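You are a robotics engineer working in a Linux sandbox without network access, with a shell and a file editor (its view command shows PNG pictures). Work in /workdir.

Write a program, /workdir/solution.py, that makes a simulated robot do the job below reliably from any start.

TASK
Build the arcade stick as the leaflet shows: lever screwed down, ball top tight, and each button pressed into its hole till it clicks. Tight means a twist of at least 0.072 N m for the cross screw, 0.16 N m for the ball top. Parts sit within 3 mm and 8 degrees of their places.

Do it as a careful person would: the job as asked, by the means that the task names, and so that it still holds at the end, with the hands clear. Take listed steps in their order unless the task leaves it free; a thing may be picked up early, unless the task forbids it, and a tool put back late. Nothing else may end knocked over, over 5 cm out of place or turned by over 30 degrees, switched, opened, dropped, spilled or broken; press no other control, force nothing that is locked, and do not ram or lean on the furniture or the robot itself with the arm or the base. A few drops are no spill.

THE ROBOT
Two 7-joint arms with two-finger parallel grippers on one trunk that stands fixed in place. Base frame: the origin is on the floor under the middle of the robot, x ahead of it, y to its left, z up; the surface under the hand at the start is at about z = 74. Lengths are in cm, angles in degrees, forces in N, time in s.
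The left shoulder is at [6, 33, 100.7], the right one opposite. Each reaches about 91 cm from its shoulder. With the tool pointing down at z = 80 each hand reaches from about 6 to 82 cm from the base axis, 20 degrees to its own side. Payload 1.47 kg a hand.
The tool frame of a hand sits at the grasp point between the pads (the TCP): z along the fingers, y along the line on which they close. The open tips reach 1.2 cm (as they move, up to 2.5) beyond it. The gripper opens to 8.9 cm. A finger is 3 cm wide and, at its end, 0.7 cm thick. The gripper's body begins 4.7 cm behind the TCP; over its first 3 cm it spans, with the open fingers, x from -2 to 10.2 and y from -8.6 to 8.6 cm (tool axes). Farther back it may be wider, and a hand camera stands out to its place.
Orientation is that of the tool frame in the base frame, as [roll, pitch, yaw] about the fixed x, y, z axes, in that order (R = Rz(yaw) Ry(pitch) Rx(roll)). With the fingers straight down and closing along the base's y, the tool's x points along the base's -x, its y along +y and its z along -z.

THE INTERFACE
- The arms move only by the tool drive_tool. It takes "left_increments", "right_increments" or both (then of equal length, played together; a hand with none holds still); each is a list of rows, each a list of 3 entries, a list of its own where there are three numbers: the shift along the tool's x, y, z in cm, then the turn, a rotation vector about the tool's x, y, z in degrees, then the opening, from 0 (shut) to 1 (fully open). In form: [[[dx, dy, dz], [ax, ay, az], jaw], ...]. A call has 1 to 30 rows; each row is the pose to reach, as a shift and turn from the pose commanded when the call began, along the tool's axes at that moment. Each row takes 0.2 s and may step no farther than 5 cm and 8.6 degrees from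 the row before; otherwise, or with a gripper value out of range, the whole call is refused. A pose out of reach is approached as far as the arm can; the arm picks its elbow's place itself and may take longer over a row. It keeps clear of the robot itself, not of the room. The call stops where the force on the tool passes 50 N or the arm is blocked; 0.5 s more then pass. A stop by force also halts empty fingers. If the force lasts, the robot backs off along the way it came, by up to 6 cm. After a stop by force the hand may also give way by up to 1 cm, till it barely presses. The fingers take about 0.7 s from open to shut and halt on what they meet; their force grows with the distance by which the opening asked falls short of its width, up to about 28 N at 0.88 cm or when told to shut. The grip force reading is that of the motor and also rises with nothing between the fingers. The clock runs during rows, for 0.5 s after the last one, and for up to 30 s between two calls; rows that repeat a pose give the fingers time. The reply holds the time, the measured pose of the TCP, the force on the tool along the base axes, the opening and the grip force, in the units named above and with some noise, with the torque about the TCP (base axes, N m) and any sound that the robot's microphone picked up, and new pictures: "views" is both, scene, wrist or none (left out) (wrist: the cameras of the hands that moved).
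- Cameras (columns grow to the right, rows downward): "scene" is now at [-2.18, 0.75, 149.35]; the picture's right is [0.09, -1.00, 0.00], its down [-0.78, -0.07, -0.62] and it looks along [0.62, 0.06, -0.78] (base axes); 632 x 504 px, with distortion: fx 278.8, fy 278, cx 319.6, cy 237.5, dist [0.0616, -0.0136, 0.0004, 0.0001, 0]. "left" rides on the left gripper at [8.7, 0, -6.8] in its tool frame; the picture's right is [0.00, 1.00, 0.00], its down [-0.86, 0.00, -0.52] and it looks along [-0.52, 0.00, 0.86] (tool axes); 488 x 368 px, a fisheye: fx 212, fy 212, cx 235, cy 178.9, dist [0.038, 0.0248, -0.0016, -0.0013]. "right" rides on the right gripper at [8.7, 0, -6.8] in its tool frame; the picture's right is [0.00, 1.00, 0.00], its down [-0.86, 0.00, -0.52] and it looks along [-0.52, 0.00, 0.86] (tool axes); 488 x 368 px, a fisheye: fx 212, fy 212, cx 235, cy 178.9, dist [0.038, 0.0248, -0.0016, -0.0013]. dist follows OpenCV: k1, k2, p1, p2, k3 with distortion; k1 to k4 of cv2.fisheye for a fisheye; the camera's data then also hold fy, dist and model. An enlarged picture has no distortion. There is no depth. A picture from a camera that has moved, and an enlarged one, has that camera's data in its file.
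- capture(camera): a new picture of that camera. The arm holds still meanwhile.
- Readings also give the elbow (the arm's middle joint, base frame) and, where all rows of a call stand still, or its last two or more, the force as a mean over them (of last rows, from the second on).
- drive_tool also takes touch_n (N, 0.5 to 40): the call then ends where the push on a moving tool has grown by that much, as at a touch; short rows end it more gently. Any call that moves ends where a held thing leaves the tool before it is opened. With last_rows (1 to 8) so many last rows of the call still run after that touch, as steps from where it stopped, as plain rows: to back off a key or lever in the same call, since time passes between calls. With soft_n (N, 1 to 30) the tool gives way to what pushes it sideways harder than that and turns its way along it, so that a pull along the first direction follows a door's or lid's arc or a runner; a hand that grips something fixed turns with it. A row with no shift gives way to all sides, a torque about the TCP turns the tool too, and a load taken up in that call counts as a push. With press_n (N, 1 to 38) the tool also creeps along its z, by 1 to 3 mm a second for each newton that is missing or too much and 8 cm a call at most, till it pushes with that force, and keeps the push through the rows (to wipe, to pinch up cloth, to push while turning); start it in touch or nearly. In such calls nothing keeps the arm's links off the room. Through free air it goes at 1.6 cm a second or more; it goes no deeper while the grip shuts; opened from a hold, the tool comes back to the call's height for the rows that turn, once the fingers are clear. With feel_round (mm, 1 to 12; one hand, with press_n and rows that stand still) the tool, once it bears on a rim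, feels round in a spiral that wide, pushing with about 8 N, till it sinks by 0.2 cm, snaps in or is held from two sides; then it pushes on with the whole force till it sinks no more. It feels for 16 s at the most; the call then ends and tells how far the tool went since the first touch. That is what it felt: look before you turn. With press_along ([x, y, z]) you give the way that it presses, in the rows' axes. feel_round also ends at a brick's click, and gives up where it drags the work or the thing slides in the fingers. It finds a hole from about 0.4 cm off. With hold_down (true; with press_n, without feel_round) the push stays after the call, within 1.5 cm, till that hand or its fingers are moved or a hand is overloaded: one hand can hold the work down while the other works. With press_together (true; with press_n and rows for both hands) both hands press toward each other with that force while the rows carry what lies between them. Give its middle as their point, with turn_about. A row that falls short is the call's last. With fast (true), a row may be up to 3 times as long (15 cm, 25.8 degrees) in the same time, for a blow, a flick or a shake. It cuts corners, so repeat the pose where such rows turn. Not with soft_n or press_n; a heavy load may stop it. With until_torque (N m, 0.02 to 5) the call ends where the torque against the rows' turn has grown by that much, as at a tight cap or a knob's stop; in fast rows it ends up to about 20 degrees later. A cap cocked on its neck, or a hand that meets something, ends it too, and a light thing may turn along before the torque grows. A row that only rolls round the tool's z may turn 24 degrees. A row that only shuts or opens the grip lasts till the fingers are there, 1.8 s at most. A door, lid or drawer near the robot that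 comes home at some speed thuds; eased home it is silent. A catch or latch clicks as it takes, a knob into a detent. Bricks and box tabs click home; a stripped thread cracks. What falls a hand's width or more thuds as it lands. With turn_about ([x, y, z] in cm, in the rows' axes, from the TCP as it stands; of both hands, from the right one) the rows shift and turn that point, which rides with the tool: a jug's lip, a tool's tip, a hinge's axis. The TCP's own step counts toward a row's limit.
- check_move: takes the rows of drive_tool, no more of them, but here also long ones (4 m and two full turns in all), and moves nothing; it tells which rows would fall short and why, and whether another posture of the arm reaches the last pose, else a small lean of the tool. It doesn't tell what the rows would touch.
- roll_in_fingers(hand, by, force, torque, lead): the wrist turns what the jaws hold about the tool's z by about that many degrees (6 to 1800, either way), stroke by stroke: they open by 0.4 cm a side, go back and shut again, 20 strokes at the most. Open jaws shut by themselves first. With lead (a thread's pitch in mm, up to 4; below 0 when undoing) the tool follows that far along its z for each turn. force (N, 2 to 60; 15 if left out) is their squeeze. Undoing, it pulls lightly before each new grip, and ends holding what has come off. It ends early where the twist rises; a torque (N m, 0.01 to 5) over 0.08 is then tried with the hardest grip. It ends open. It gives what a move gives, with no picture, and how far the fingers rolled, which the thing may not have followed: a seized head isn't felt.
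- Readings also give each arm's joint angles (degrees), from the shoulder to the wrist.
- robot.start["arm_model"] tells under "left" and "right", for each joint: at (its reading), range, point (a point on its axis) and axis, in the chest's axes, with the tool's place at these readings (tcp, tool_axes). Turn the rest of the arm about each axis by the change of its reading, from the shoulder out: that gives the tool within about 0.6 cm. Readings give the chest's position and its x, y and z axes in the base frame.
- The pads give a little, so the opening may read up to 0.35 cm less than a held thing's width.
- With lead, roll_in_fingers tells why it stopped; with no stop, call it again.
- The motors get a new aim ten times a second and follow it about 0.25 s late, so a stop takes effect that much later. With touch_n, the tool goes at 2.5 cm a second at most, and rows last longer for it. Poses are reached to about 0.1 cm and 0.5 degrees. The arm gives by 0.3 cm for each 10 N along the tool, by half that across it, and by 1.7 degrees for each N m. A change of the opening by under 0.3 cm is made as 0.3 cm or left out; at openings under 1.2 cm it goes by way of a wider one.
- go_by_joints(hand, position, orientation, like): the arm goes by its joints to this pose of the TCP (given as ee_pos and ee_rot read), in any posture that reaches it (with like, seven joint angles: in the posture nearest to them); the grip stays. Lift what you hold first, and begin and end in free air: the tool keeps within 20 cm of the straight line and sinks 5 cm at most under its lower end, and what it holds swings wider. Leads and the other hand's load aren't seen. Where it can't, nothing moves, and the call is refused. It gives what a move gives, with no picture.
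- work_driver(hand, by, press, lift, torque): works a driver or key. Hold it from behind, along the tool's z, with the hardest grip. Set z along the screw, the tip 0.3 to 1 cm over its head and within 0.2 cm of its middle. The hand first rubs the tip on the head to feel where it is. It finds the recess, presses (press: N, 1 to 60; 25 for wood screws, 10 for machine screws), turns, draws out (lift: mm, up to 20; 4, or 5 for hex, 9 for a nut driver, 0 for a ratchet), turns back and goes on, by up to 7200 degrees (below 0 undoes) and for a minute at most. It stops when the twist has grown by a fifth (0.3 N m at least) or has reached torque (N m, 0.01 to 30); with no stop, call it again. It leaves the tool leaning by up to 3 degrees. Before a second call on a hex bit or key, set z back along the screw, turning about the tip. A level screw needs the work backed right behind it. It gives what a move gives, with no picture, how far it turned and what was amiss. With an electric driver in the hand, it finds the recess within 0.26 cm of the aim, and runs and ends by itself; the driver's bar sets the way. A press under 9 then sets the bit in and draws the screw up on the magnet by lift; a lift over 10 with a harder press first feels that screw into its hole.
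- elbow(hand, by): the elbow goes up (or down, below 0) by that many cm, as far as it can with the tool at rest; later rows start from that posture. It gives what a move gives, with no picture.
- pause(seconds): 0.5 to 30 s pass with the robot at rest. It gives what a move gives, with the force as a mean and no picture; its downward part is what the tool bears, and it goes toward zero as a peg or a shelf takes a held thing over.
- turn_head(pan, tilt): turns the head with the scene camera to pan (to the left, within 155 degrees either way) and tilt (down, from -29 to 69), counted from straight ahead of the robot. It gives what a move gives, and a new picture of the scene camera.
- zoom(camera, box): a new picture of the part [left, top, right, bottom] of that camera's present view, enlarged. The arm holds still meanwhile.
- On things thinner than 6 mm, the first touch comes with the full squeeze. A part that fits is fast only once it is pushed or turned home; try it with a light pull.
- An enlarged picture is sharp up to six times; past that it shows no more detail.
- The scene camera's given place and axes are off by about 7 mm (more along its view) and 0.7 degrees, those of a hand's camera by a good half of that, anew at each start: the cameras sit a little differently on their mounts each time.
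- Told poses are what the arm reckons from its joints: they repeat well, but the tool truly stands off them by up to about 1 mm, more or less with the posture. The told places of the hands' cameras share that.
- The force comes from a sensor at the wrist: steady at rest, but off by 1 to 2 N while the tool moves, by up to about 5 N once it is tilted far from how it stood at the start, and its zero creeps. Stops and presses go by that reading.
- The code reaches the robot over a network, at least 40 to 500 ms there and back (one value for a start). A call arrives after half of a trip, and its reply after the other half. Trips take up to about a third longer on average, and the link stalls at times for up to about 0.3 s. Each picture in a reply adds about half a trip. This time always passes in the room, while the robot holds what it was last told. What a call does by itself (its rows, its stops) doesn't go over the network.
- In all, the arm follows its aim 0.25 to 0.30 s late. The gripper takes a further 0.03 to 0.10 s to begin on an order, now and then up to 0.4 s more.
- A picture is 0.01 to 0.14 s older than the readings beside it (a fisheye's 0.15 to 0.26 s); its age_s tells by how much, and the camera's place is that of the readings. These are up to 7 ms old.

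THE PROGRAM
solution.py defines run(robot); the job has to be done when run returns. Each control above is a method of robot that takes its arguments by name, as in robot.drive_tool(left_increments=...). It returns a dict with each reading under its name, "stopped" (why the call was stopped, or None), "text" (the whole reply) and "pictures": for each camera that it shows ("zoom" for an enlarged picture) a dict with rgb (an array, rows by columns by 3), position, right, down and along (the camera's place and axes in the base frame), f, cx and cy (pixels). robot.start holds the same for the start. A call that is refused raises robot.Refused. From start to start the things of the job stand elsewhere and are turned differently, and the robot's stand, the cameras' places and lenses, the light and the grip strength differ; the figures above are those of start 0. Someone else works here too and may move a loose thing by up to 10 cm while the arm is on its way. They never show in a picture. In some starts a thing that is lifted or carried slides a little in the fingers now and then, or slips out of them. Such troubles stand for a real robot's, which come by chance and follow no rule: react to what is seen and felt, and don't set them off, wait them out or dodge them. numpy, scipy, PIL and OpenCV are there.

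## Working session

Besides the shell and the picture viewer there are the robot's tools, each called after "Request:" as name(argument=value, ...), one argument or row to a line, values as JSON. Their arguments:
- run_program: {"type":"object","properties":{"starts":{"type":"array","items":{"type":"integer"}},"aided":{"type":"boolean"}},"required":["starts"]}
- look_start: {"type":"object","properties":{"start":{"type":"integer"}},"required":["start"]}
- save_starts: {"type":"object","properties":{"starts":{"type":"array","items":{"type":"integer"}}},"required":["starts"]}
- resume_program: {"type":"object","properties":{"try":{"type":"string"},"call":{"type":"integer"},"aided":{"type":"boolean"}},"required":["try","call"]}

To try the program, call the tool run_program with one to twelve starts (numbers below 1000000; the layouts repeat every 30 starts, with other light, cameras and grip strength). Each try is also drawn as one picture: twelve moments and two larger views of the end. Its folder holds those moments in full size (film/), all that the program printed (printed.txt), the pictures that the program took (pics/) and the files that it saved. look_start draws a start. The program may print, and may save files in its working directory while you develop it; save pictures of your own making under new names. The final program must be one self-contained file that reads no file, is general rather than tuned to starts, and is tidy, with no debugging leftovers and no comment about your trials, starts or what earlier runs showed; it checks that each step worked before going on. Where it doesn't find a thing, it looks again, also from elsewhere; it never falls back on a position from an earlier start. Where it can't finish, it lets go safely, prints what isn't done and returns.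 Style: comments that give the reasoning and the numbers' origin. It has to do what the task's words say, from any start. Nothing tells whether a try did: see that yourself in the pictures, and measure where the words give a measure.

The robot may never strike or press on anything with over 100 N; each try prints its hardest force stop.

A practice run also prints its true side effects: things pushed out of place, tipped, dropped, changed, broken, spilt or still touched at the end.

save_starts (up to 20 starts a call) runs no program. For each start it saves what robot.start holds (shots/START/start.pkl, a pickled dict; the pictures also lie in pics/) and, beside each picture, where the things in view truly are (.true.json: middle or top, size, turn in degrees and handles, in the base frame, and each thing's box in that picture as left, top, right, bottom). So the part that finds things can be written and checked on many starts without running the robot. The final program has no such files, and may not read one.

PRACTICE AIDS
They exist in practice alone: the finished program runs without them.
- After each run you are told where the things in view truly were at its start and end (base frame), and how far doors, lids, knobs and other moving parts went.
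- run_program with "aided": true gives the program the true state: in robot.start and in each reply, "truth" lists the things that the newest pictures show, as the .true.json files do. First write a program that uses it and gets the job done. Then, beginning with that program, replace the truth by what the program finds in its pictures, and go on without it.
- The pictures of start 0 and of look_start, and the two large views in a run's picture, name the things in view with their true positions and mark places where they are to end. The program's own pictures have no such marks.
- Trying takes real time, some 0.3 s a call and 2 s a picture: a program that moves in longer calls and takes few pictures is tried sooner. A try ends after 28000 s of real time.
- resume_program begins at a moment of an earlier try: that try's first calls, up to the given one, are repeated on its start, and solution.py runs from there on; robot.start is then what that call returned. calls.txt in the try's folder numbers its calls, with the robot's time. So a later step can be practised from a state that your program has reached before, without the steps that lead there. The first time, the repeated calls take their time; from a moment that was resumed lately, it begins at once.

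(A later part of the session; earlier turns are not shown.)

```bash
cd /workdir && cat dev/p6_handling.py
```

```text
# ---------------------------------------------------------------- taking, carrying and setting down

class Grip:
    """A way to take a part: its `point` comes to lie at `hold` in the tool frame.

    The fingers come down from `rise` above, `opening` apart, and should then read `width`. The tool
    may have any of `facings` (counted from the part's x, each at its cost) and of `leans`. For a `low`
    part the fingertips have to stand on what it lies on.
    """

    def __init__(self, point, hold, opening, width, facings, leans=(0,), rise=4.0, costs=0.0, low=False):
        self.point, self.hold = np.array(point, float), np.array(hold, float)
        self.opening, self.width, self.facings, self.leans = opening, width, facings, leans
        self.rise, self.costs, self.low = rise, costs, low

    def poses(self, origin, axes, lean):
        tools = np.array([tool_axes(bearing(axes[:, 1]) - 90 + facing, lean) for facing in self.facings])
        return origin + axes @ self.point - tools @ self.hold, tools

    def snug(self):
        """This grip for a tight corner: the angles come in finer steps, and the fingers pass the part by only 0.35."""
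        facings = np.add.outer(self.facings, (-5, 0, 5)).ravel()
        opening = self.opening if self.low else self.width + 0.7        # a screw that lies askew needs it all
        return Grip(self.point, self.hold, opening, self.width, facings, range(min(self.leans), max(self.leans) + 1, 5),
                    self.rise, np.repeat(self.costs + np.zeros(len(self.facings)), 3), self.low)


ALL_ROUND = range(0, 360, 15)
FAR_LEANS = (0, 15, 30, 45, 60)     # each 15 degrees add about 5 cm of reach
# Round parts are held near the pads' lowest corner, so that a leaning hand still brings them far down.
RIM_HOLD = (-0.6, 0, 1.7)
# A screw is held by its head in that very corner, where its shank can swing clear of the pads.
HEAD_HOLD = (-1.12, 0, 2.09)


def button_grip(name, leans):
    flange = 2 * BUTTON_HOLES[name][1] + 0.3
    return Grip(2.62 * UP, RIM_HOLD, flange + 1.3, flange, ALL_ROUND, leans)


# The grips by which things can be put into their places (the red end of the driver's bar would hide its bit) ...
FITTING_GRIPS = {
    'lever': Grip(2.35 * UP, tip_reach(PLATE_WIDTH) * UP, 5.8, PLATE_WIDTH, (90, 270), rise=6.5),
    'driver': Grip(19.6 * UP, (0, 0, 0), 6.2, DRIVER_SIDE, (90, 270), rise=8.5, costs=np.array([0, 3])),
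    'washer': Grip(-0.1 * UP, RIM_HOLD, 5.0, 3.7, ALL_ROUND, (0, 10, 20, 30)),
    'ball': Grip((0, 0, 0), 1.5 * UP, 5.0, 3.36, ALL_ROUND, rise=4.5),
    **{name: Grip(0.15 * UP, HEAD_HOLD, 2.2, 0.88, (0,), low=True) for name in SCREWS},
    **{name: button_grip(name, (0, 10, 20, 30, 40)) for name in BUTTON_HOLES}}
# ... and the freer ones by which they can be fetched to where those are possible.
ASKEW = np.arange(-45, 46, 15)
MOVING_GRIPS = {
    'lever': Grip(5.6 * UP, (-0.4, 0, 1.8), 2.6, 0.9, ALL_ROUND, FAR_LEANS),
    'washer': FITTING_GRIPS['washer'],
    'ball': Grip((0, 0, 0), (-0.2, 0, 1.9), 5.0, 3.36, ALL_ROUND, FAR_LEANS, rise=4.5),
    **{name: Grip(0.15 * UP, HEAD_HOLD, 2.4, 0.88, np.r_[ASKEW, ASKEW + 180], FAR_LEANS,
                  costs=np.tile(np.abs(ASKEW) / 30, 2), low=True) for name in SCREWS},
    **{name: button_grip(name, FAR_LEANS) for name in BUTTON_HOLES}}
# A button that has rolled up against something can only be taken by its ends.
END_TO_END = Grip(BUTTON_HEIGHT / 2 * UP, (-0.8, 0, 1.7), 4.4, BUTTON_HEIGHT, (90, 270), (-20, *FAR_LEANS))
# So can a screw that lies along a wall. In either corner of the pads, the fingers pass it by only 0.3.
WALL_GRIPS = [Grip(-0.49 * UP, (x, 0, 2.14), 3.0, 1.8, np.r_[ASKEW[2:5] + 90, ASKEW[2:5] - 90],
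                   costs=np.tile([1, 0, 1], 2), low=True) for x in (-1.2, 1.2)]
WALL_GRIPS += [Grip(0.15 * UP, (x, 0, 2.09), 2.4, 0.88, np.r_[ASKEW, ASKEW + 180], low=True) for x in (-1.2, 1.2)]


def turning_grip(name, tilt):
    """A grip across the plane in which a part is tilted, so that leaning the hand turns the part up."""
    if name == 'ball':
        point, width = 0, FITTING_GRIPS[name].width
    elif name in SCREWS:
        point, width = -1.2, 0.47       # by the shank
    elif tilt == 180:
        point, width = 0.85, 2 * BUTTON_HOLES[name][1] - 0.05     # by the body, above the flange
    else:
        point, width = 2.62, FITTING_GRIPS[name].width
    # Beyond these leans the camera or the wrist comes down on the table.
    return Grip(point * UP, (0, 0, 2.2 if name in SCREWS else 1.9), width + 1.6, width, (0, 180), range(-40, 61, 5))


def grip_for(bench, name, grips):
    """The grip from this table, unless the part lies so that it needs another."""
    grip, (origin, axes) = grips[name], bench.pose(name)
    tilt = KINDS[name].nearest_rest(axes)
    if name != 'ball' and tilt not in (0, 80):
        return turning_grip(name, tilt)
    height = (origin + axes @ grip.point - bench.floor(origin))[2]
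    if (name == 'washer' or name in BUTTON_HOLES) and height < 0.9:
        return Grip(grip.point, (tip_reach(grip.width) - height) * UP, grip.opening, grip.width, ALL_ROUND, low=True)
    return grip


def merits(hand, positions, tools, width, rise, load=NOTHING, skip=()):
    """How good each of these working poses is, with the way down to it; minus infinity if it can't be had."""
    # The fingertips may be meant to touch down, so the pose itself is judged 0.45 higher.
    clear = np.minimum(hand.rate(positions + 0.45 * UP, tools, width, skip=skip),
                       hand.rate(positions + rise * UP, tools, width, load, skip) - 0.5)
    away = (positions - hand.arm.shoulder)[:, :2]
    outward = (unit(away) * unit(tools[:, :2, 0])).sum(1)
    stretch = np.maximum(np.linalg.norm(away, axis=1) - 55, 0)
    # Leaning outward by over 20 degrees takes the wrist through its straight posture, where it may flip.
    flip = np.maximum((unit(away) * tools[:, :2, 2]).sum(1) - 0.35, 0)
    flat = np.maximum(tools[:, 2, 2] + 0.7, 0)      # beyond 45 degrees the wrist comes low
    return np.where(clear > 0.3, np.minimum(clear, 1.5) + 0.3 * outward - 0.02 * stretch - 3 * flip - 5 * flat, -np.inf)


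class Targets:
    """Poses at any of which a part may be let go, coming down from `rise` above; each may have a bonus."""

    def __init__(self, origins, axes, rise, bonus=0.0):
        self.origins, self.axes, self.rise, self.bonus = np.broadcast_to(origins, (len(axes), 3)), axes, rise, bonus

    def merits(self, hand, held):
        return self.bonus + merits(hand, *held.tool_poses(self.origins, self.axes), held.grip.opening, self.rise,
                                   held.spheres(), [held.name])

    def approach(self, hand):
        """Carries the held part over the best of the poses, and returns that."""
        merit = self.merits(hand, hand.held)
        for k in np.argsort(-merit)[:12]:
            if merit[k] > -np.inf and hand.travel(*hand.held.tool_poses(self.origins[k] + self.rise * UP, self.axes[k]), self.rise):
                return self.origins[k], self.axes[k]
        raise Failed(f'the {hand.held.name} cannot be carried to its place')


def best_way(bench, name, grip, targets):
    """The grip with the hand, lean and facing by which a part is best taken to a target; None if there is none."""
    origin, axes = bench.pose(name)
    best, way = -np.inf, None
    for hand in bench.hands:
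        for lean in grip.leans:
            positions, tools = grip.poses(origin, axes, lean)
            taking = merits(hand, positions, tools, grip.opening, grip.rise, skip=[name]) - grip.costs - abs(lean) / 40
            for place, tool in bench.gripped:       # if the part is still here, that way has not worked
                taking -= (level_gap(place, origin) < 3) * np.exp(-np.linalg.norm(turn_of(tool.T @ tools), axis=1) / 30)
            # From opposite sides a tilted part is turned in opposite ways; otherwise all facings carry alike.
            for k in np.argsort(-taking)[:2 if len(taking) == 2 else 1]:
                if taking[k] > -np.inf:
                    held = Held(name, grip, (origin - positions[k]) @ tools[k], tools[k].T @ axes, 0)
                    merit = taking[k] + targets.merits(hand, held).max()
                    if merit > best:
                        best, way = merit, (grip, hand, lean, k)
    return way


def close_on(bench, name, grip, hand, lean, k):
    """Looks at a thing once more, comes down round it and shuts the fingers on it."""
    def pose(rise):
        positions, tools = grip.poses(*bench.pose(name), lean)
        return positions[k] + rise * UP, tools[k]

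    bench.gripped.append(pose(0))
    from_above = bench.in_sight(hand.camera.eyes(*pose(grip.rise))[None], name)[0]
    if not from_above and bench.peer(hand, name):
        bench.sight(hand, name)
    hand.opening = grip.opening
    hand.go(*pose(grip.rise), grip.rise)
    if from_above:
        bench.sight(hand, name, focus=pose(-2)[0] if name == 'case' else None)
    hand.move(*pose(grip.rise - 0.5))
    # Heights are known to 0.1, so for a low part the fingers go on till they touch.
    position, tool = pose(-0.15 if grip.low else 0)
    hand.lower(position, tool, slowly=0.5 if grip.low else 0.1, touch_n=3 if grip.low else 5)
    if hand.position[2] - position[2] > 0.45:
        raise Failed(f'the fingers met something on the way down to the {name}')
    if abs(hand.set_opening(0) - grip.width) > 0.33:
        hand.set_opening(grip.opening)
        raise Failed(f'the fingers did not get hold of the {name}')


def lift(bench, name, grip, hand, lean, k):
    origin, axes = bench.pose(name)
    tilt = KINDS[name].nearest_rest(axes)
    if grip.low:        # the fingertips stand on what it lies on, at whatever height the arm reckons that
        origin = origin + (hand.position - grip.poses(origin, axes, lean)[0][k]) * UP
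    if name in BUTTON_HOLES and tilt == 0:      # the pads set a cocked button straight
        straight = tipped(bearing(axes[:, 1]) - 90, 0)
        origin, axes = origin + (axes - straight) @ grip.point, straight
    origin, axes = hand.to_tool(origin), hand.axes.T @ axes
    origin[1] -= (origin + axes @ grip.point)[1]        # the fingers have centred it
    hand.held = Held(name, grip, origin, axes, tilt)
    bench.forget(name)
    if hand.shift(grip.rise * UP, step=0.5, touch_n=15) or abs(hand.width - grip.width) > 0.4:
        let_go(hand, grip.rise)
        raise Failed(f'the {name} did not come up with the hand')
    return hand


def take(bench, name, grip, targets):
    """Takes a part so that it can be carried to one of the targets. Returns the hand; None if there is no way."""
    for _ in range(4):
        way = best_way(bench, name, grip, targets)
        if way is None:
            break
        with contextlib.suppress(NoWay):        # the next choice shuns the pose that could not be got to
            close_on(bench, name, *way)
            return lift(bench, name, *way)
    return None


def let_go(hand, rise):
    """Opens just enough to free the part, and goes straight up."""
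    hand.part_with()
    hand.set_opening(hand.width + 0.9)
    hand.shift(rise * UP, step=1.0)


def resting_places(bench, name, user, tilt, drop=0.0):
    """Targets for a part at this tilt, `drop` above free spots of the table where the hand `user` can take it upright."""
    kind = KINDS[name]
    spots = np.array([(x, y, TABLE + drop) for x in range(36, 67, 3) for y in range(-36, 37, 3)], float)
    # The taller a thing is, the more room the hand needs beside it.
    free = np.min([block.level_distance(spots) - 0.3 * (block.top - TABLE) for block in bench.room.blocks([name])], 0)
    reach = np.linalg.norm((spots - user.arm.shoulder)[:, :2], axis=1)
    bonus = np.where((free > kind.size + 1) & (reach > 33) & (reach < 62), np.minimum(free - kind.size, 7) / 3, -np.inf)
    bonus -= 0.02 * np.abs(reach - 50)
    origins, axes, bonuses = [], [], []
    for _ in range(8):
        spot, outward = spots[bonus.argmax()], bearing(spots[bonus.argmax()] - user.arm.shoulder)
        # A screw is taken facing its head, and the wrist can't face the shoulder.
        for yaw in range(-120, 121, 30) if name in SCREWS else range(0, 360, 30):
            for column, value in zip((origins, axes, bonuses), (*kind.resting(spot, outward + yaw, tilt), bonus.max())):
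                column.append(value)
        bonus[np.linalg.norm(spots - spot, axis=1) < 8] = -np.inf
    return Targets(np.array(origins), np.array(axes), 4.0, np.array(bonuses))


def set_down(bench, hand, targets):
    held = hand.held
    origin, axes = targets.approach(hand)
    position, tool = held.tool_poses(origin - 0.3 * UP, axes)
    hand.lower(position, tool, slowly=1.6 if held.name in SCREWS else 1.0, touch_n=3)
    if hand.position[2] - position[2] > 1.7:
        hand.shift(targets.rise * UP)
        raise Failed(f'the spot for the {held.name} is not free')
    let_go(hand, held.grip.rise)
    bench.put(held.name, origin, axes)


def carry_over(bench, name, grip, targets):
    """Takes a part to one of these resting places. False if there is no way."""
    hand = take(bench, name, grip, targets)
    if hand:
        set_down(bench, hand, targets)
        if name != 'ball' and tilt_of(bench.pose(name)[1]) > 30:     # on its side it may have rolled
            bench.inspect(name, bench.middle(name), span=2.0)
    return hand is not None


def shunt(bench, name, user):
    """Moves a part, as it lies, to a free spot within the upright reach of the hand `user`. False if there is no way."""
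    tilt = KINDS[name].nearest_rest(bench.pose(name)[1])
    grips, targets = [grip_for(bench, name, MOVING_GRIPS)], resting_places(bench, name, user, tilt)
    if name in BUTTON_HOLES and tilt == 85:
        grips.append(END_TO_END)
    if name in SCREWS and tilt == 80:
        grips += WALL_GRIPS
    return any(carry_over(bench, name, grip, targets) for grip in grips + [grip.snug() for grip in grips])


def push_case_from(bench, name):
    """Pushes the case 1.5 away from a part that lies too near a wall for the fingers. False if there is no way."""
    origin, axes = bench.pose('case')
    place, half = ((bench.middle(name) - origin) @ axes)[:2], np.array([CASE_LENGTH, CASE_WIDTH]) / 2
    gaps = np.abs(place) - half
    if not 0 < gaps.max() < 4:
        return False
    outward = axes[:, gaps.argmax()] * np.sign(place[gaps.argmax()])
    # The shut fingers come down 3.5 from the wall, to 1.2 below its top, and so pass over the part.
    tips = origin + axes[:, :2] @ np.clip(place, 1 - half, half - 1) + 4.5 * outward - 1.2 * UP
    tools = np.array([tool_axes(facing, lean) for lean in (0, 15, 30) for facing in ALL_ROUND])
    starts = tips - tip_reach(0) * tools[:, :, 2]
    merit = np.array([np.minimum(merits(hand, starts, tools, 0, 3), merits(hand, starts - 4 * outward, tools, 0, 3, skip=['case']))
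                      for hand in bench.hands]) - 5 * tools[:, 2, 2]        # the more upright the better
    if merit.max() == -np.inf:
        return False
    side, k = np.unravel_index(merit.argmax(), merit.shape)
    hand = bench.hands[side]
    hand.opening = 0
    hand.go(starts[k] + 3 * UP, tools[k], 3)
    met_wall = not hand.lower(starts[k], tools[k], slowly=1.0, touch_n=5) and hand.shift(-3 * outward, step=0.2, touch_n=5)
    if met_wall:
        hand.shift(-2.5 * outward, step=0.3)        # the arm and the fingers give by 1 before it slides
        hand.shift(1.5 * outward)
        bench.put('case', origin - outward, axes)
    hand.shift(3 * UP)
    if bench.peer(hand, 'case'):
        bench.sight(hand, 'case', span=2)
    return bool(met_wall)


def make_room(bench, name, user):
    """Moves the case or the nearest loose part away from a part that no hand can get at. False if there is no way."""
    gaps = {other: level_gap(bench.middle(other), bench.middle(name))
            for other in MOVING_GRIPS if other in bench.poses and other not in (name, *bench.placed)}
    return push_case_from(bench, name) or any(shunt(bench, other, user) for other in sorted(gaps, key=gaps.get) if gaps[other] < 9)


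def turn_over(bench, name, user, goal):
    """Sets a part down at the tilt `goal`, which may differ from its own by 100 degrees. False if there is no way."""
    origin, axes = bench.pose(name)
    tilt = KINDS[name].nearest_rest(axes)
    # Held by its shank, a screw is too thin to be set right down by a leaning hand.
    targets = resting_places(bench, name, user, goal, drop=1.2 if name in SCREWS else 0)
    # Standing on an end, it can be tipped in any direction.
    for yaw in bearing(origin - user.arm.shoulder) + np.array([0, 40, -40, 80, -80]) if tilt % 180 == 0 else [bearing(axes[:, 2])]:
        bench.put(name, origin, tipped(yaw, tilt_of(axes)))
        if carry_over(bench, name, turning_grip(name, tilt), targets):
            return True
    return False


def fetch(bench, name, targets):
    """Takes a part by its fitting grip, first turning it up or moving it if need be. Returns the hand."""
    user, needed = bench.nearer_hand(targets.origins[0]), next(iter(KINDS[name].rests), 0)
    for _ in range(7):
        if name != 'ball' or bench.circle_ball():
            tilt = KINDS[name].nearest_rest(bench.pose(name)[1])
            if tilt == needed:
                hand = take(bench, name, grip_for(bench, name, FITTING_GRIPS), targets)
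                if hand:
                    return hand
            elif turn_over(bench, name, user, needed if tilt - needed <= 100 else 85):
                continue
        if name not in MOVING_GRIPS or not (shunt(bench, name, user) or make_room(bench, name, user)):
            break
    raise Failed(f'the {name} cannot be taken so that it reaches its place')


# ---------------------------------------------------------------- putting one thing into another

class WouldNotGoIn(Failed):
    """A part met something at every try."""


class Mating:
    """How a part goes in: its leading point `tip` is taken `depth` past the mouth, and is in from `enough` on.

    The mouth is looked at with the tip `up` above it and `back` from the camera, clear of the line of sight.
    The way down ends at a push of `force`. A part that sits firmly in the fingers can then `feel` its way in.
    """

    def __init__(self, tip, depth, enough, up, back, yaws=ALL_ROUND, force=4, feel=False):
        self.tip, self.depth, self.enough, self.force = tip * UP, depth, enough, force
        self.up, self.back, self.yaws, self.feel = up, back, yaws, feel

    def targets(self, mouth, axes):
        return Targets(mouth - self.depth * UP - self.tip, turn(np.outer(self.yaws, UP)) @ axes, self.depth + 2.5)


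# Where to try after a miss, along and across the fingers: the cameras are least sure along them.
NUDGES = 0.1 * np.array([(0, 0), (0, 0), (1, 0), (-1, 0), (0, 0.8), (0, -0.8), (2, 0), (-2, 0),
                         (1, 1), (-1, -1), (1, -1), (-1, 1)])


def line_up(bench, hand, mating, mouth, aim):
    """Looks at the held part and at the mouth. Returns the tool's pose that puts the tip into the mouth."""
    held, (point, axes) = hand.held, mouth()
    _, target = mating.targets(point, axes).approach(hand)
    yaw = target @ axes.T
    bench.sight_held(hand)
    position, tool = held.tool_poses(point - mating.tip, target)
    if not hand.travel(position + mating.up * UP - mating.back * heading(bearing(tool[:, 0])), tool):
        hand.go(position + 2.5 * UP, tool)
    point, axes = aim()
    return held.tool_poses(point - mating.tip, yaw @ axes)


def insert(bench, hand, mating, mouth, aim):
    """Lowers the held part into place. mouth() gives the mouth's pose as it is known, aim() after a new look."""
    for nudge in NUDGES:
        position, tool = line_up(bench, hand, mating, mouth, aim)
        position = position + nudge @ [heading(bearing(tool[:, 0]) + a) for a in (0, 90)]
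        hand.move(position + max(hand.position[2] - position[2], 0.6) * UP, tool)
        hand.move(position + 0.45 * UP, tool, step=0.7)
        hand.lower(position - mating.depth * UP, tool, slowly=mating.depth + 0.33, touch_n=mating.force)
        for _ in range(2 * mating.feel):        # twice, for the washer has a shoulder to pass on the shaft
            if -0.5 < position[2] - hand.position[2] <= mating.enough:
                hand.hold(press_n=5, feel_round=4, press_along=(-UP @ hand.axes).tolist())
        if position[2] - hand.position[2] > mating.depth + 0.2:     # the fingers have come down on something
            hand.move(at_height(hand.position, position[2] - mating.depth), step=0.5)
        if position[2] - hand.position[2] > mating.enough:
            return
        hand.move(at_height(hand.position, position[2] + 2.5))
    raise WouldNotGoIn(f'the {hand.held.name} would not go in')
```

```bash
cd /workdir && cat dev/p7_steps.py
```

```text
# ---------------------------------------------------------------- bringing the case within reach

# The driver stands on the left, and with it in its hand the left arm reaches 66 from its shoulder.
# Pressing a button takes an upright hand, which reaches 72. A little is kept in hand on both.
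DRIVING_REACH, PRESSING_REACH = 64.5, 69.5
DRIVER_BERTH = 14       # the hand, turning the ball, sweeps 12 round the lever

# The case is pinched between a side of the square hole and the wall next to it, 1.6 deep.
PINCHES = ([Grip((-8, y, 0), (tip_reach(FULL_OPEN) - 1.6) * UP, FULL_OPEN, 7.26, (0, 180), (0, 8)) for y in (-5.37, 5.37)]
           + [Grip((-12.12, 0, 0), (tip_reach(6.4) - 1.6) * UP, 6.4, 4.76, (90, 270), (0, 8))])


def reach_to_spare(bench, origins, axes):
    """By how much all the work on the case would lie within reach, for each of these places of it."""
    def gaps(points, place):
        return np.linalg.norm((origins[:, None] + np.array(points) @ axes.T - place)[..., :2], axis=2)

    holes = [hole for hole, _ in BUTTON_HOLES.values()]
    nearer = np.minimum(*(gaps(holes, hand.arm.shoulder) for hand in bench.hands))
    return np.min([DRIVING_REACH - gaps(SCREW_HOLES, bench.left.arm.shoulder).max(1), PRESSING_REACH - nearer.max(1),
                   gaps([SQUARE_HOLE], bench.middle('block'))[:, 0] - DRIVER_BERTH], 0)


def best_pinch(bench, shift, skip):
    """The grip, hand, lean and facing by which the case is best slid by `shift`; None if there is none."""
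    best, way = -np.inf, None
    for grip in PINCHES:
        for hand in bench.hands:
            for lean in grip.leans:
                positions, tools = grip.poses(*bench.pose('case'), lean)
                merit = np.min([merits(hand, positions + share * shift, tools, grip.opening, grip.rise, skip=['case', *skip])
                                for share in np.linspace(0, 1, 4)], 0) - lean / 8 + 0.1 * grip.width
                if merit.max() > best:
                    best, way = merit.max(), (grip, hand, lean, merit.argmax())
    return way


def plan_slide(bench):
    """The least slide that brings the case within reach, and the loose parts that lie in its way."""
    origin, axes = bench.pose('case')
    rim = rectangle(origin, CASE_LENGTH, CASE_WIDTH, axes, 14)[:, 0]
    rim = np.vstack([rim, origin + (np.array([(1, 1), (1, -1), (-1, 1), (-1, -1)]) * [CASE_LENGTH / 2, CASE_WIDTH / 2]) @ axes[:, :2].T])
    shifts = np.array([(x, y, 0) for x in range(-30, 7) for y in range(-20, 21)], float)
    shifts = shifts[(reach_to_spare(bench, origin + shifts, axes) > 1.5) & (shifts[:, 0] + rim[:, 0].min() > 30)]
    swept = rim + np.linspace(0, 1, 12)[:, None, None, None] * shifts[:, None]
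    cost, in_way = np.linalg.norm(shifts, axis=1), {}
    for name, blocks in bench.room.items():
        if name != 'case':
            gaps = np.min([block.level_distance(swept).min(2) for block in blocks], 0)
            in_way[name] = gaps.min(0) < np.minimum(2.5, gaps[0] - 0.3)
            cost = cost + np.where(in_way[name], 10 if name in MOVING_GRIPS else np.inf, 0)     # a part to move costs as much as 10 cm
    for k in np.argsort(cost)[:12]:
        names = [name for name in in_way if in_way[name][k]]
        if cost[k] < np.inf and best_pinch(bench, shifts[k], names):
            return shifts[k], names
    return None, []


def bring_case_within_reach(bench):
    for _ in range(3):
        origin, axes = bench.pose('case')
        if reach_to_spare(bench, origin[None], axes)[0] > 0:
            return
        shift, in_way = plan_slide(bench)
        if shift is None:
            return      # the margins are generous, so the work may still go where the case is
        for name in in_way:
            bench.room['path'] = [Block(origin + share * shift, TABLE, CASE_LENGTH, CASE_WIDTH, bearing(axes[:, 0]), 1.5)
                                  for share in np.linspace(0, 1, 5)]
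            try:
                if not shunt(bench, name, bench.nearer_hand(bench.middle(name) + bench.seat(name)[0])):
                    raise Failed(f'the {name} cannot be moved out of the way of the case')
            finally:
                del bench.room['path']
        way = best_pinch(bench, shift, ())
        if way is None:
            raise Failed('the case cannot be taken hold of')
        grip, hand = way[:2]
        close_on(bench, 'case', *way)
        start = hand.position
        hand.shift(shift, step=0.7)
        origin, axes = bench.pose('case')
        bench.put('case', origin + (hand.position - start) * [1, 1, 0], axes)
        hand.set_opening(grip.opening)
        hand.shift(8 * UP * (level_gap(hand.position, hand.arm.shoulder) < 66) + 4 * UP)
        # The pinch is off the middle, so the case may have turned in it on the way.
        bench.sight(hand, 'case', span=4, focus=bench.seat('lever')[0] + 3 * UP)


# ---------------------------------------------------------------- the leaflet's steps

def on_case(bench, hand, point):
    """The two functions that `insert` needs for a mouth at this point of the case's frame."""
    def mouth():
        origin, axes = bench.pose('case')
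        return origin + axes @ point, axes

    def aim():
        bench.sight(hand, 'case', focus=at_height(mouth()[0], CASE_TOP))
        return mouth()
    return mouth, aim


def fit_part(bench, name, mating, point):
    """Fetches a part and lowers it into the mouth at this point of the case. Returns the hand, still shut."""
    origin, axes = bench.pose('case')
    hand = fetch(bench, name, mating.targets(origin + axes @ point, axes))
    insert(bench, hand, mating, *on_case(bench, hand, point))
    return hand


def leave_seated(bench, hand):
    """Lets a part go, and checks that it has dropped into its seat."""
    name = hand.held.name
    let_go(hand, hand.held.grip.rise)
    hand.set_opening(FULL_OPEN)
    if not bench.confirm(hand, name):
        raise Failed(f'the {name} has not dropped into its place')


def set_lever_in(bench, name):
    # The fingertips stand out 0.65 under the plate, so the lever drops by that much.
    mating = Mating(0, 2.3, 1.6, up=2.5, back=4, yaws=(0, 180), feel=True)
    leave_seated(bench, fit_part(bench, name, mating, SQUARE_HOLE))


def stand_screw_up(bench, hand):
    """Swings a screw from across the fingers to along them, by leaning its shank on a wall of the case.

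    The head stays 0.7 above the case's edge and a little over a shank's radius outside it, while the hand
    turns from a lean of 50 degrees to upright. The screw turns between the pads at about 4 N. A millimetre
    more or less to the wall makes some 10 degrees, and too much can't be undone, so it goes by steps and measures.
    """
    if bench.peer(hand, 'case'):
        bench.sight(hand, 'case')
    walls = [(np.array([side * CASE_LENGTH / 2, along, 0]), 90 - 90 * side) for side in (-1, 1) for along in range(-6, 7, 3)]
    walls += [(np.array([along, side * CASE_WIDTH / 2, 0]), 90 * side) for side in (-1, 1) for along in range(-12, 13, 3)]

    def pose(wall, lean, out, up):
        (point, angle), (origin, axes) = wall, bench.pose('case')
        tool = tool_axes(bearing(axes[:, 0]) + angle, lean)
        return origin + axes @ (point + out * heading(angle)) + up * UP - tool @ head, tool

    head = hand.held.origin + hand.held.axes @ hand.held.grip.point
    merit = np.min([merits(hand, *map(np.array, zip(*(pose(wall, lean, 1.5, 0.7) for wall in walls))), hand.width, 3, skip=['case'])
                    for lean in (50, 25, 0)], 0)
    merit -= 0.01 * np.array([level_gap(pose(wall, 0, 0, 0)[0], hand.position) for wall in walls])
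    wall = next((walls[k] for k in np.argsort(-merit)[:6] if merit[k] > -np.inf and hand.travel(*pose(walls[k], 50, 2.5, 3.5), 3)), None)
    if wall is None:
        raise Failed('no wall of the case is free to stand the screw up on')
    held = hand.held

    def slant():
        return math.degrees(math.atan2(held.axes[0, 2], -held.axes[2, 2]))

    for gap in (0.36, 0.26, 0.16, 0.06):
        head, lean = held.origin + held.axes @ held.grip.point, min(50, slant() - 15)
        hand.move(*pose(wall, lean, 1.6, 2), about=head)
        hand.move(*pose(wall, lean, 1.6, 0.7))
        hand.move(*pose(wall, lean, gap + 0.15, 0.7), step=0.3)
        hand.move(*pose(wall, 0, gap, 0.7), about=head)
        hand.move(*pose(wall, 0, 1.5, 0.7))
        hand.move(*pose(wall, 0, 1.5, 3.5))
        swing = turn([0, slant(), 0])
        held.origin, held.axes = head + swing @ (held.origin - head), swing @ held.axes
        bench.sight_held(hand)
        if slant() < 12:
            return
    raise Failed('the screw would not stand up in the fingers')


def set_screw_in(bench, name):
    point, (origin, axes) = SEATS[name], bench.pose('case')
    # The screw will be swung by about 75 degrees between the fingers, which the plan has to allow for.
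    slanted = np.array([tipped(yaw, 75) for yaw in ALL_ROUND])
    hand = fetch(bench, name, Targets(origin + axes @ point + 0.8 * UP, slanted, 3.5))
    stand_screw_up(bench, hand)
    mouth, sight_case = on_case(bench, hand, point)

    def aim():
        hole, axes = sight_case()
        view = hand.camera.look(hole, 1.5)
        _, hole, _ = search(view, PLATE_HOLE, [(hole, axes)], 0.25, 0.02)
        hole, _, share = settle([view], PLATE_HOLE, hole, axes, 0.1 * LEVEL, [], (0.05, 0.03))
        return (hole, axes) if share > LEAST_SHARE else mouth()

    insert(bench, hand, Mating(-SCREW_LENGTH, 0.75, 0.5, up=1.6, back=0.8), mouth, aim)
    # Let go before it stands on the thread, which is about 0.87 down, it may topple.
    hand.shift(-0.3 * UP, step=0.1, touch_n=3)
    leave_seated(bench, hand)


def drive_screw(bench, name):
    if name not in bench.placed:
        set_screw_in(bench, name)
    # A screw that stands loose in its hole has the top of its head 0.95 above the plate.
    mating, point = Mating(0, 0, 0, up=1.6, back=0.8, yaws=range(0, 360, 30)), SEATS[name] + 0.95 * UP
    origin, axes = bench.pose('case')
    hand = bench.left if bench.left.held else bench.right if bench.right.held else fetch(
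        bench, 'driver', mating.targets(origin + axes @ point, axes))
    for nudge in 2.5 * NUDGES[1:6]:
        position, tool = line_up(bench, hand, mating, *on_case(bench, hand, point))
        position = position + nudge @ [heading(bearing(tool[:, 0]) + a) for a in (0, 90)]
        hand.move(position + 1.2 * UP, tool)
        hand.move(position + 0.7 * UP, tool)
        # The driver's own clutch lets go at 0.3 N m or more, well over the 0.072 that are asked for.
        hand.heard = ''
        reply = hand.read(bench.robot.work_driver(hand=hand.name, by=7200, press=12, lift=4))
        hand.move(at_height(hand.position, position[2] + 2.5), tool)
        if 'twist' in str(reply['stopped']) and 'click' in hand.heard:
            return
    bench.placed.remove(name)       # the bit may have flicked it out, so it has to be looked for
    raise Failed(f'the {name} could not be driven home')


def put_driver_back(bench):
    for hand in bench.hands:
        if hand.held and hand.held.name == 'driver':
            def mouth():
                origin, axes = bench.pose('block')
                return origin + BLOCK_HEIGHT * UP, axes if axes[:, 1] @ bench.green_side > 0 else turn(180 * UP) @ axes

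            def aim():
                bench.sight(hand, 'block')
                return mouth()

            depth = TABLE + BLOCK_HEIGHT - DRIVER_TIP
            insert(bench, hand, Mating(0, depth + 0.1, depth - 0.5, up=2.5, back=2.5, yaws=(0,), force=9), mouth, aim)
            pose = hand.held.pose(hand)
            let_go(hand, 7)
            bench.put('driver', *pose)


SHAFT_TOP = SEATS['lever'] + LEVER_HEIGHT * UP


def put_washer_on(bench, name):
    # It is let go 1.6 above its seat, where leaning fingers still clear the screws' heads.
    leave_seated(bench, fit_part(bench, name, Mating(-0.2, 2.1, 1.4, up=2, back=3, feel=True), SHAFT_TOP))


def grip_ball_on_shaft(bench):
    """Shuts a hand on the ball where the thread begins, which is 0.45 inside its hole. Returns the hand."""
    origin, axes = bench.pose('ball')
    if level_gap(origin, bench.seat('ball')[0]) < 0.5:
        way = best_way(bench, 'ball', FITTING_GRIPS['ball'], Targets(origin, np.array([tipped(yaw, 0) for yaw in ALL_ROUND]), 1.0))
        if way is None:
            raise Failed('the ball top cannot be reached on the shaft')
        close_on(bench, 'ball', *way)
        return way[1]
    try:
        hand = fit_part(bench, 'ball', Mating(-BALL_FLAT, 0.7, 0.28, up=2, back=3), SHAFT_TOP)
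    except WouldNotGoIn:
        # Its hole may lie askew, yet too low to be seen. A quarter turn brings it into view.
        free_hands(bench)
        turn_over(bench, 'ball', bench.nearer_hand(bench.middle('ball')), 85)
        raise
    hand.part_with()
    return hand


def screw_ball_on(bench, name):
    hand = grip_ball_on_shaft(bench)
    bench.forget(name)
    for _ in range(4):
        # 0.16 N m are asked for; the rest covers the error of the wrist's sensor.
        reply = hand.read(bench.robot.roll_in_fingers(hand=hand.name, by=1800, force=15, torque=0.25, lead=1.0))
        if 'twist' in str(reply['stopped']):
            break
    hand.set_opening(5)
    hand.shift(4.5 * UP)
    if 'twist' not in str(reply['stopped']) or not bench.confirm(hand, name):
        raise Failed('the ball top did not screw down')


def set_button_in(bench, name):
    # Its foot is rounded off by 0.4, so from about that depth on it finds its way. It is let go with the
    # fingertips 1 above the case, over the caps of its neighbours.
    leave_seated(bench, fit_part(bench, name, Mating(0, 0.8, 0.35, up=2, back=3, force=5), BUTTON_HOLES[name][0]))


def press_button(bench, name):
    cap = bench.seat(name)[0] + BUTTON_HEIGHT * UP
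    tools = np.array([tool_axes(facing) for facing in ALL_ROUND])
    positions = np.tile(cap + tip_reach(0) * UP, (len(tools), 1))
    options = [(merit - 0.02 * level_gap(hand.position, cap), hand, tool)
               for hand in bench.hands for merit, tool in zip(merits(hand, positions, tools, 0, 3), tools)]
    merit, hand, tool = max(options, key=lambda option: option[0])
    if merit == -np.inf:
        raise Failed(f'the {name} button is out of reach')
    hand.opening, hand.heard = 0, ''
    hand.go(positions[0] + 3 * UP, tool, 3.5)
    hand.lower(positions[0] - 0.5 * UP, tool, slowly=1.2, touch_n=4)
    if not -0.45 < hand.position[2] - positions[0, 2] < 0.7:
        raise Failed(f'the {name} button is not under the fingers')
    # Push fits take up to about 35 N; the arm gives 0.3 cm for 10 N, so the last steps add 4 N each.
    for force in (15, 26, 33, 38, None, None):
        if 'snap' in hand.heard or 'click' in hand.heard:
            break
        if force:
            hand.hold(6, press_n=force)
        elif hand.force[2] < 42:
            hand.shift(-0.12 * UP)
    hand.shift(3 * UP)
    if 'snap' not in hand.heard and 'click' not in hand.heard:
        raise Failed(f'the {name} button did not click')


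# ---------------------------------------------------------------- the whole job

def free_hands(bench):
    """After a mishap: backs off, and puts away whatever is still held."""
    for hand in bench.hands:
        if hand.position[2] < 100:
            hand.shift(4 * UP, touch_n=10)
        if hand.held and abs(hand.width - hand.held.grip.width) > 0.5:
            hand.part_with()
        if hand.held and hand.held.name == 'driver':
            put_driver_back(bench)
        elif hand.held:
            if hand.held.name in SCREWS:
                hand.held.origin, hand.held.axes = hand.held.as_taken       # set on its tip, it lies down by itself
            set_down(bench, hand, resting_places(bench, hand.held.name, hand, hand.held.tilt))


SEATING_STEPS = (set_lever_in, set_screw_in, put_washer_on, set_button_in)


def mishaps(bench):
    """What a step can end in. A fit that has nothing to go on raises a ValueError."""
    return Failed, ValueError, bench.robot.Refused


def persist(bench, step, *arguments):
    """Does a step. After a mishap it frees the hands, looks the table over again and starts the step anew."""
    mishap = None
    for _ in range(6):
        try:
            if mishap:
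                try:
                    free_hands(bench)
                except Failed:
                    bench.survey()
                    free_hands(bench)
                if step != Bench.survey:
                    bench.survey()
            if step in SEATING_STEPS and arguments[0] in bench.placed:
                return None     # it has fallen right into its place
            return step(bench, *arguments)
        except mishaps(bench) as failure:
            mishap = failure
            print(f'Setback: {mishap}.')
    raise mishap


def run(robot):
    bench = Bench(robot)
    steps = [('find the parts', Bench.survey), ('bring the case within reach', bring_case_within_reach),
             ('set the lever in', set_lever_in, 'lever')]
    steps += [(f'set the {name} in', set_screw_in, name) for name in SCREWS]
    steps += [(f'drive the {name}', drive_screw, name) for name in SCREWS]
    steps += [('put the driver back', put_driver_back), ('put the washer on', put_washer_on, 'washer'),
              ('screw the ball top on', screw_ball_on, 'ball')]
    for name in BUTTON_HOLES:
        steps += [(f'set the {name} button in', set_button_in, name), (f'press the {name} button home', press_button, name)]
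    try:
        while steps:
            persist(bench, *steps[0][1:])
            steps.pop(0)
        print('The arcade stick is built.')
    except mishaps(bench):
        print('Not done: ' + '; '.join(step[0] for step in steps) + '.')
        try:
            free_hands(bench)
        except mishaps(bench) as failure:
            print(f'Still in the hand: {failure}.')
    for hand in bench.hands:
        with contextlib.suppress(Failed):
            hand.rest()
```

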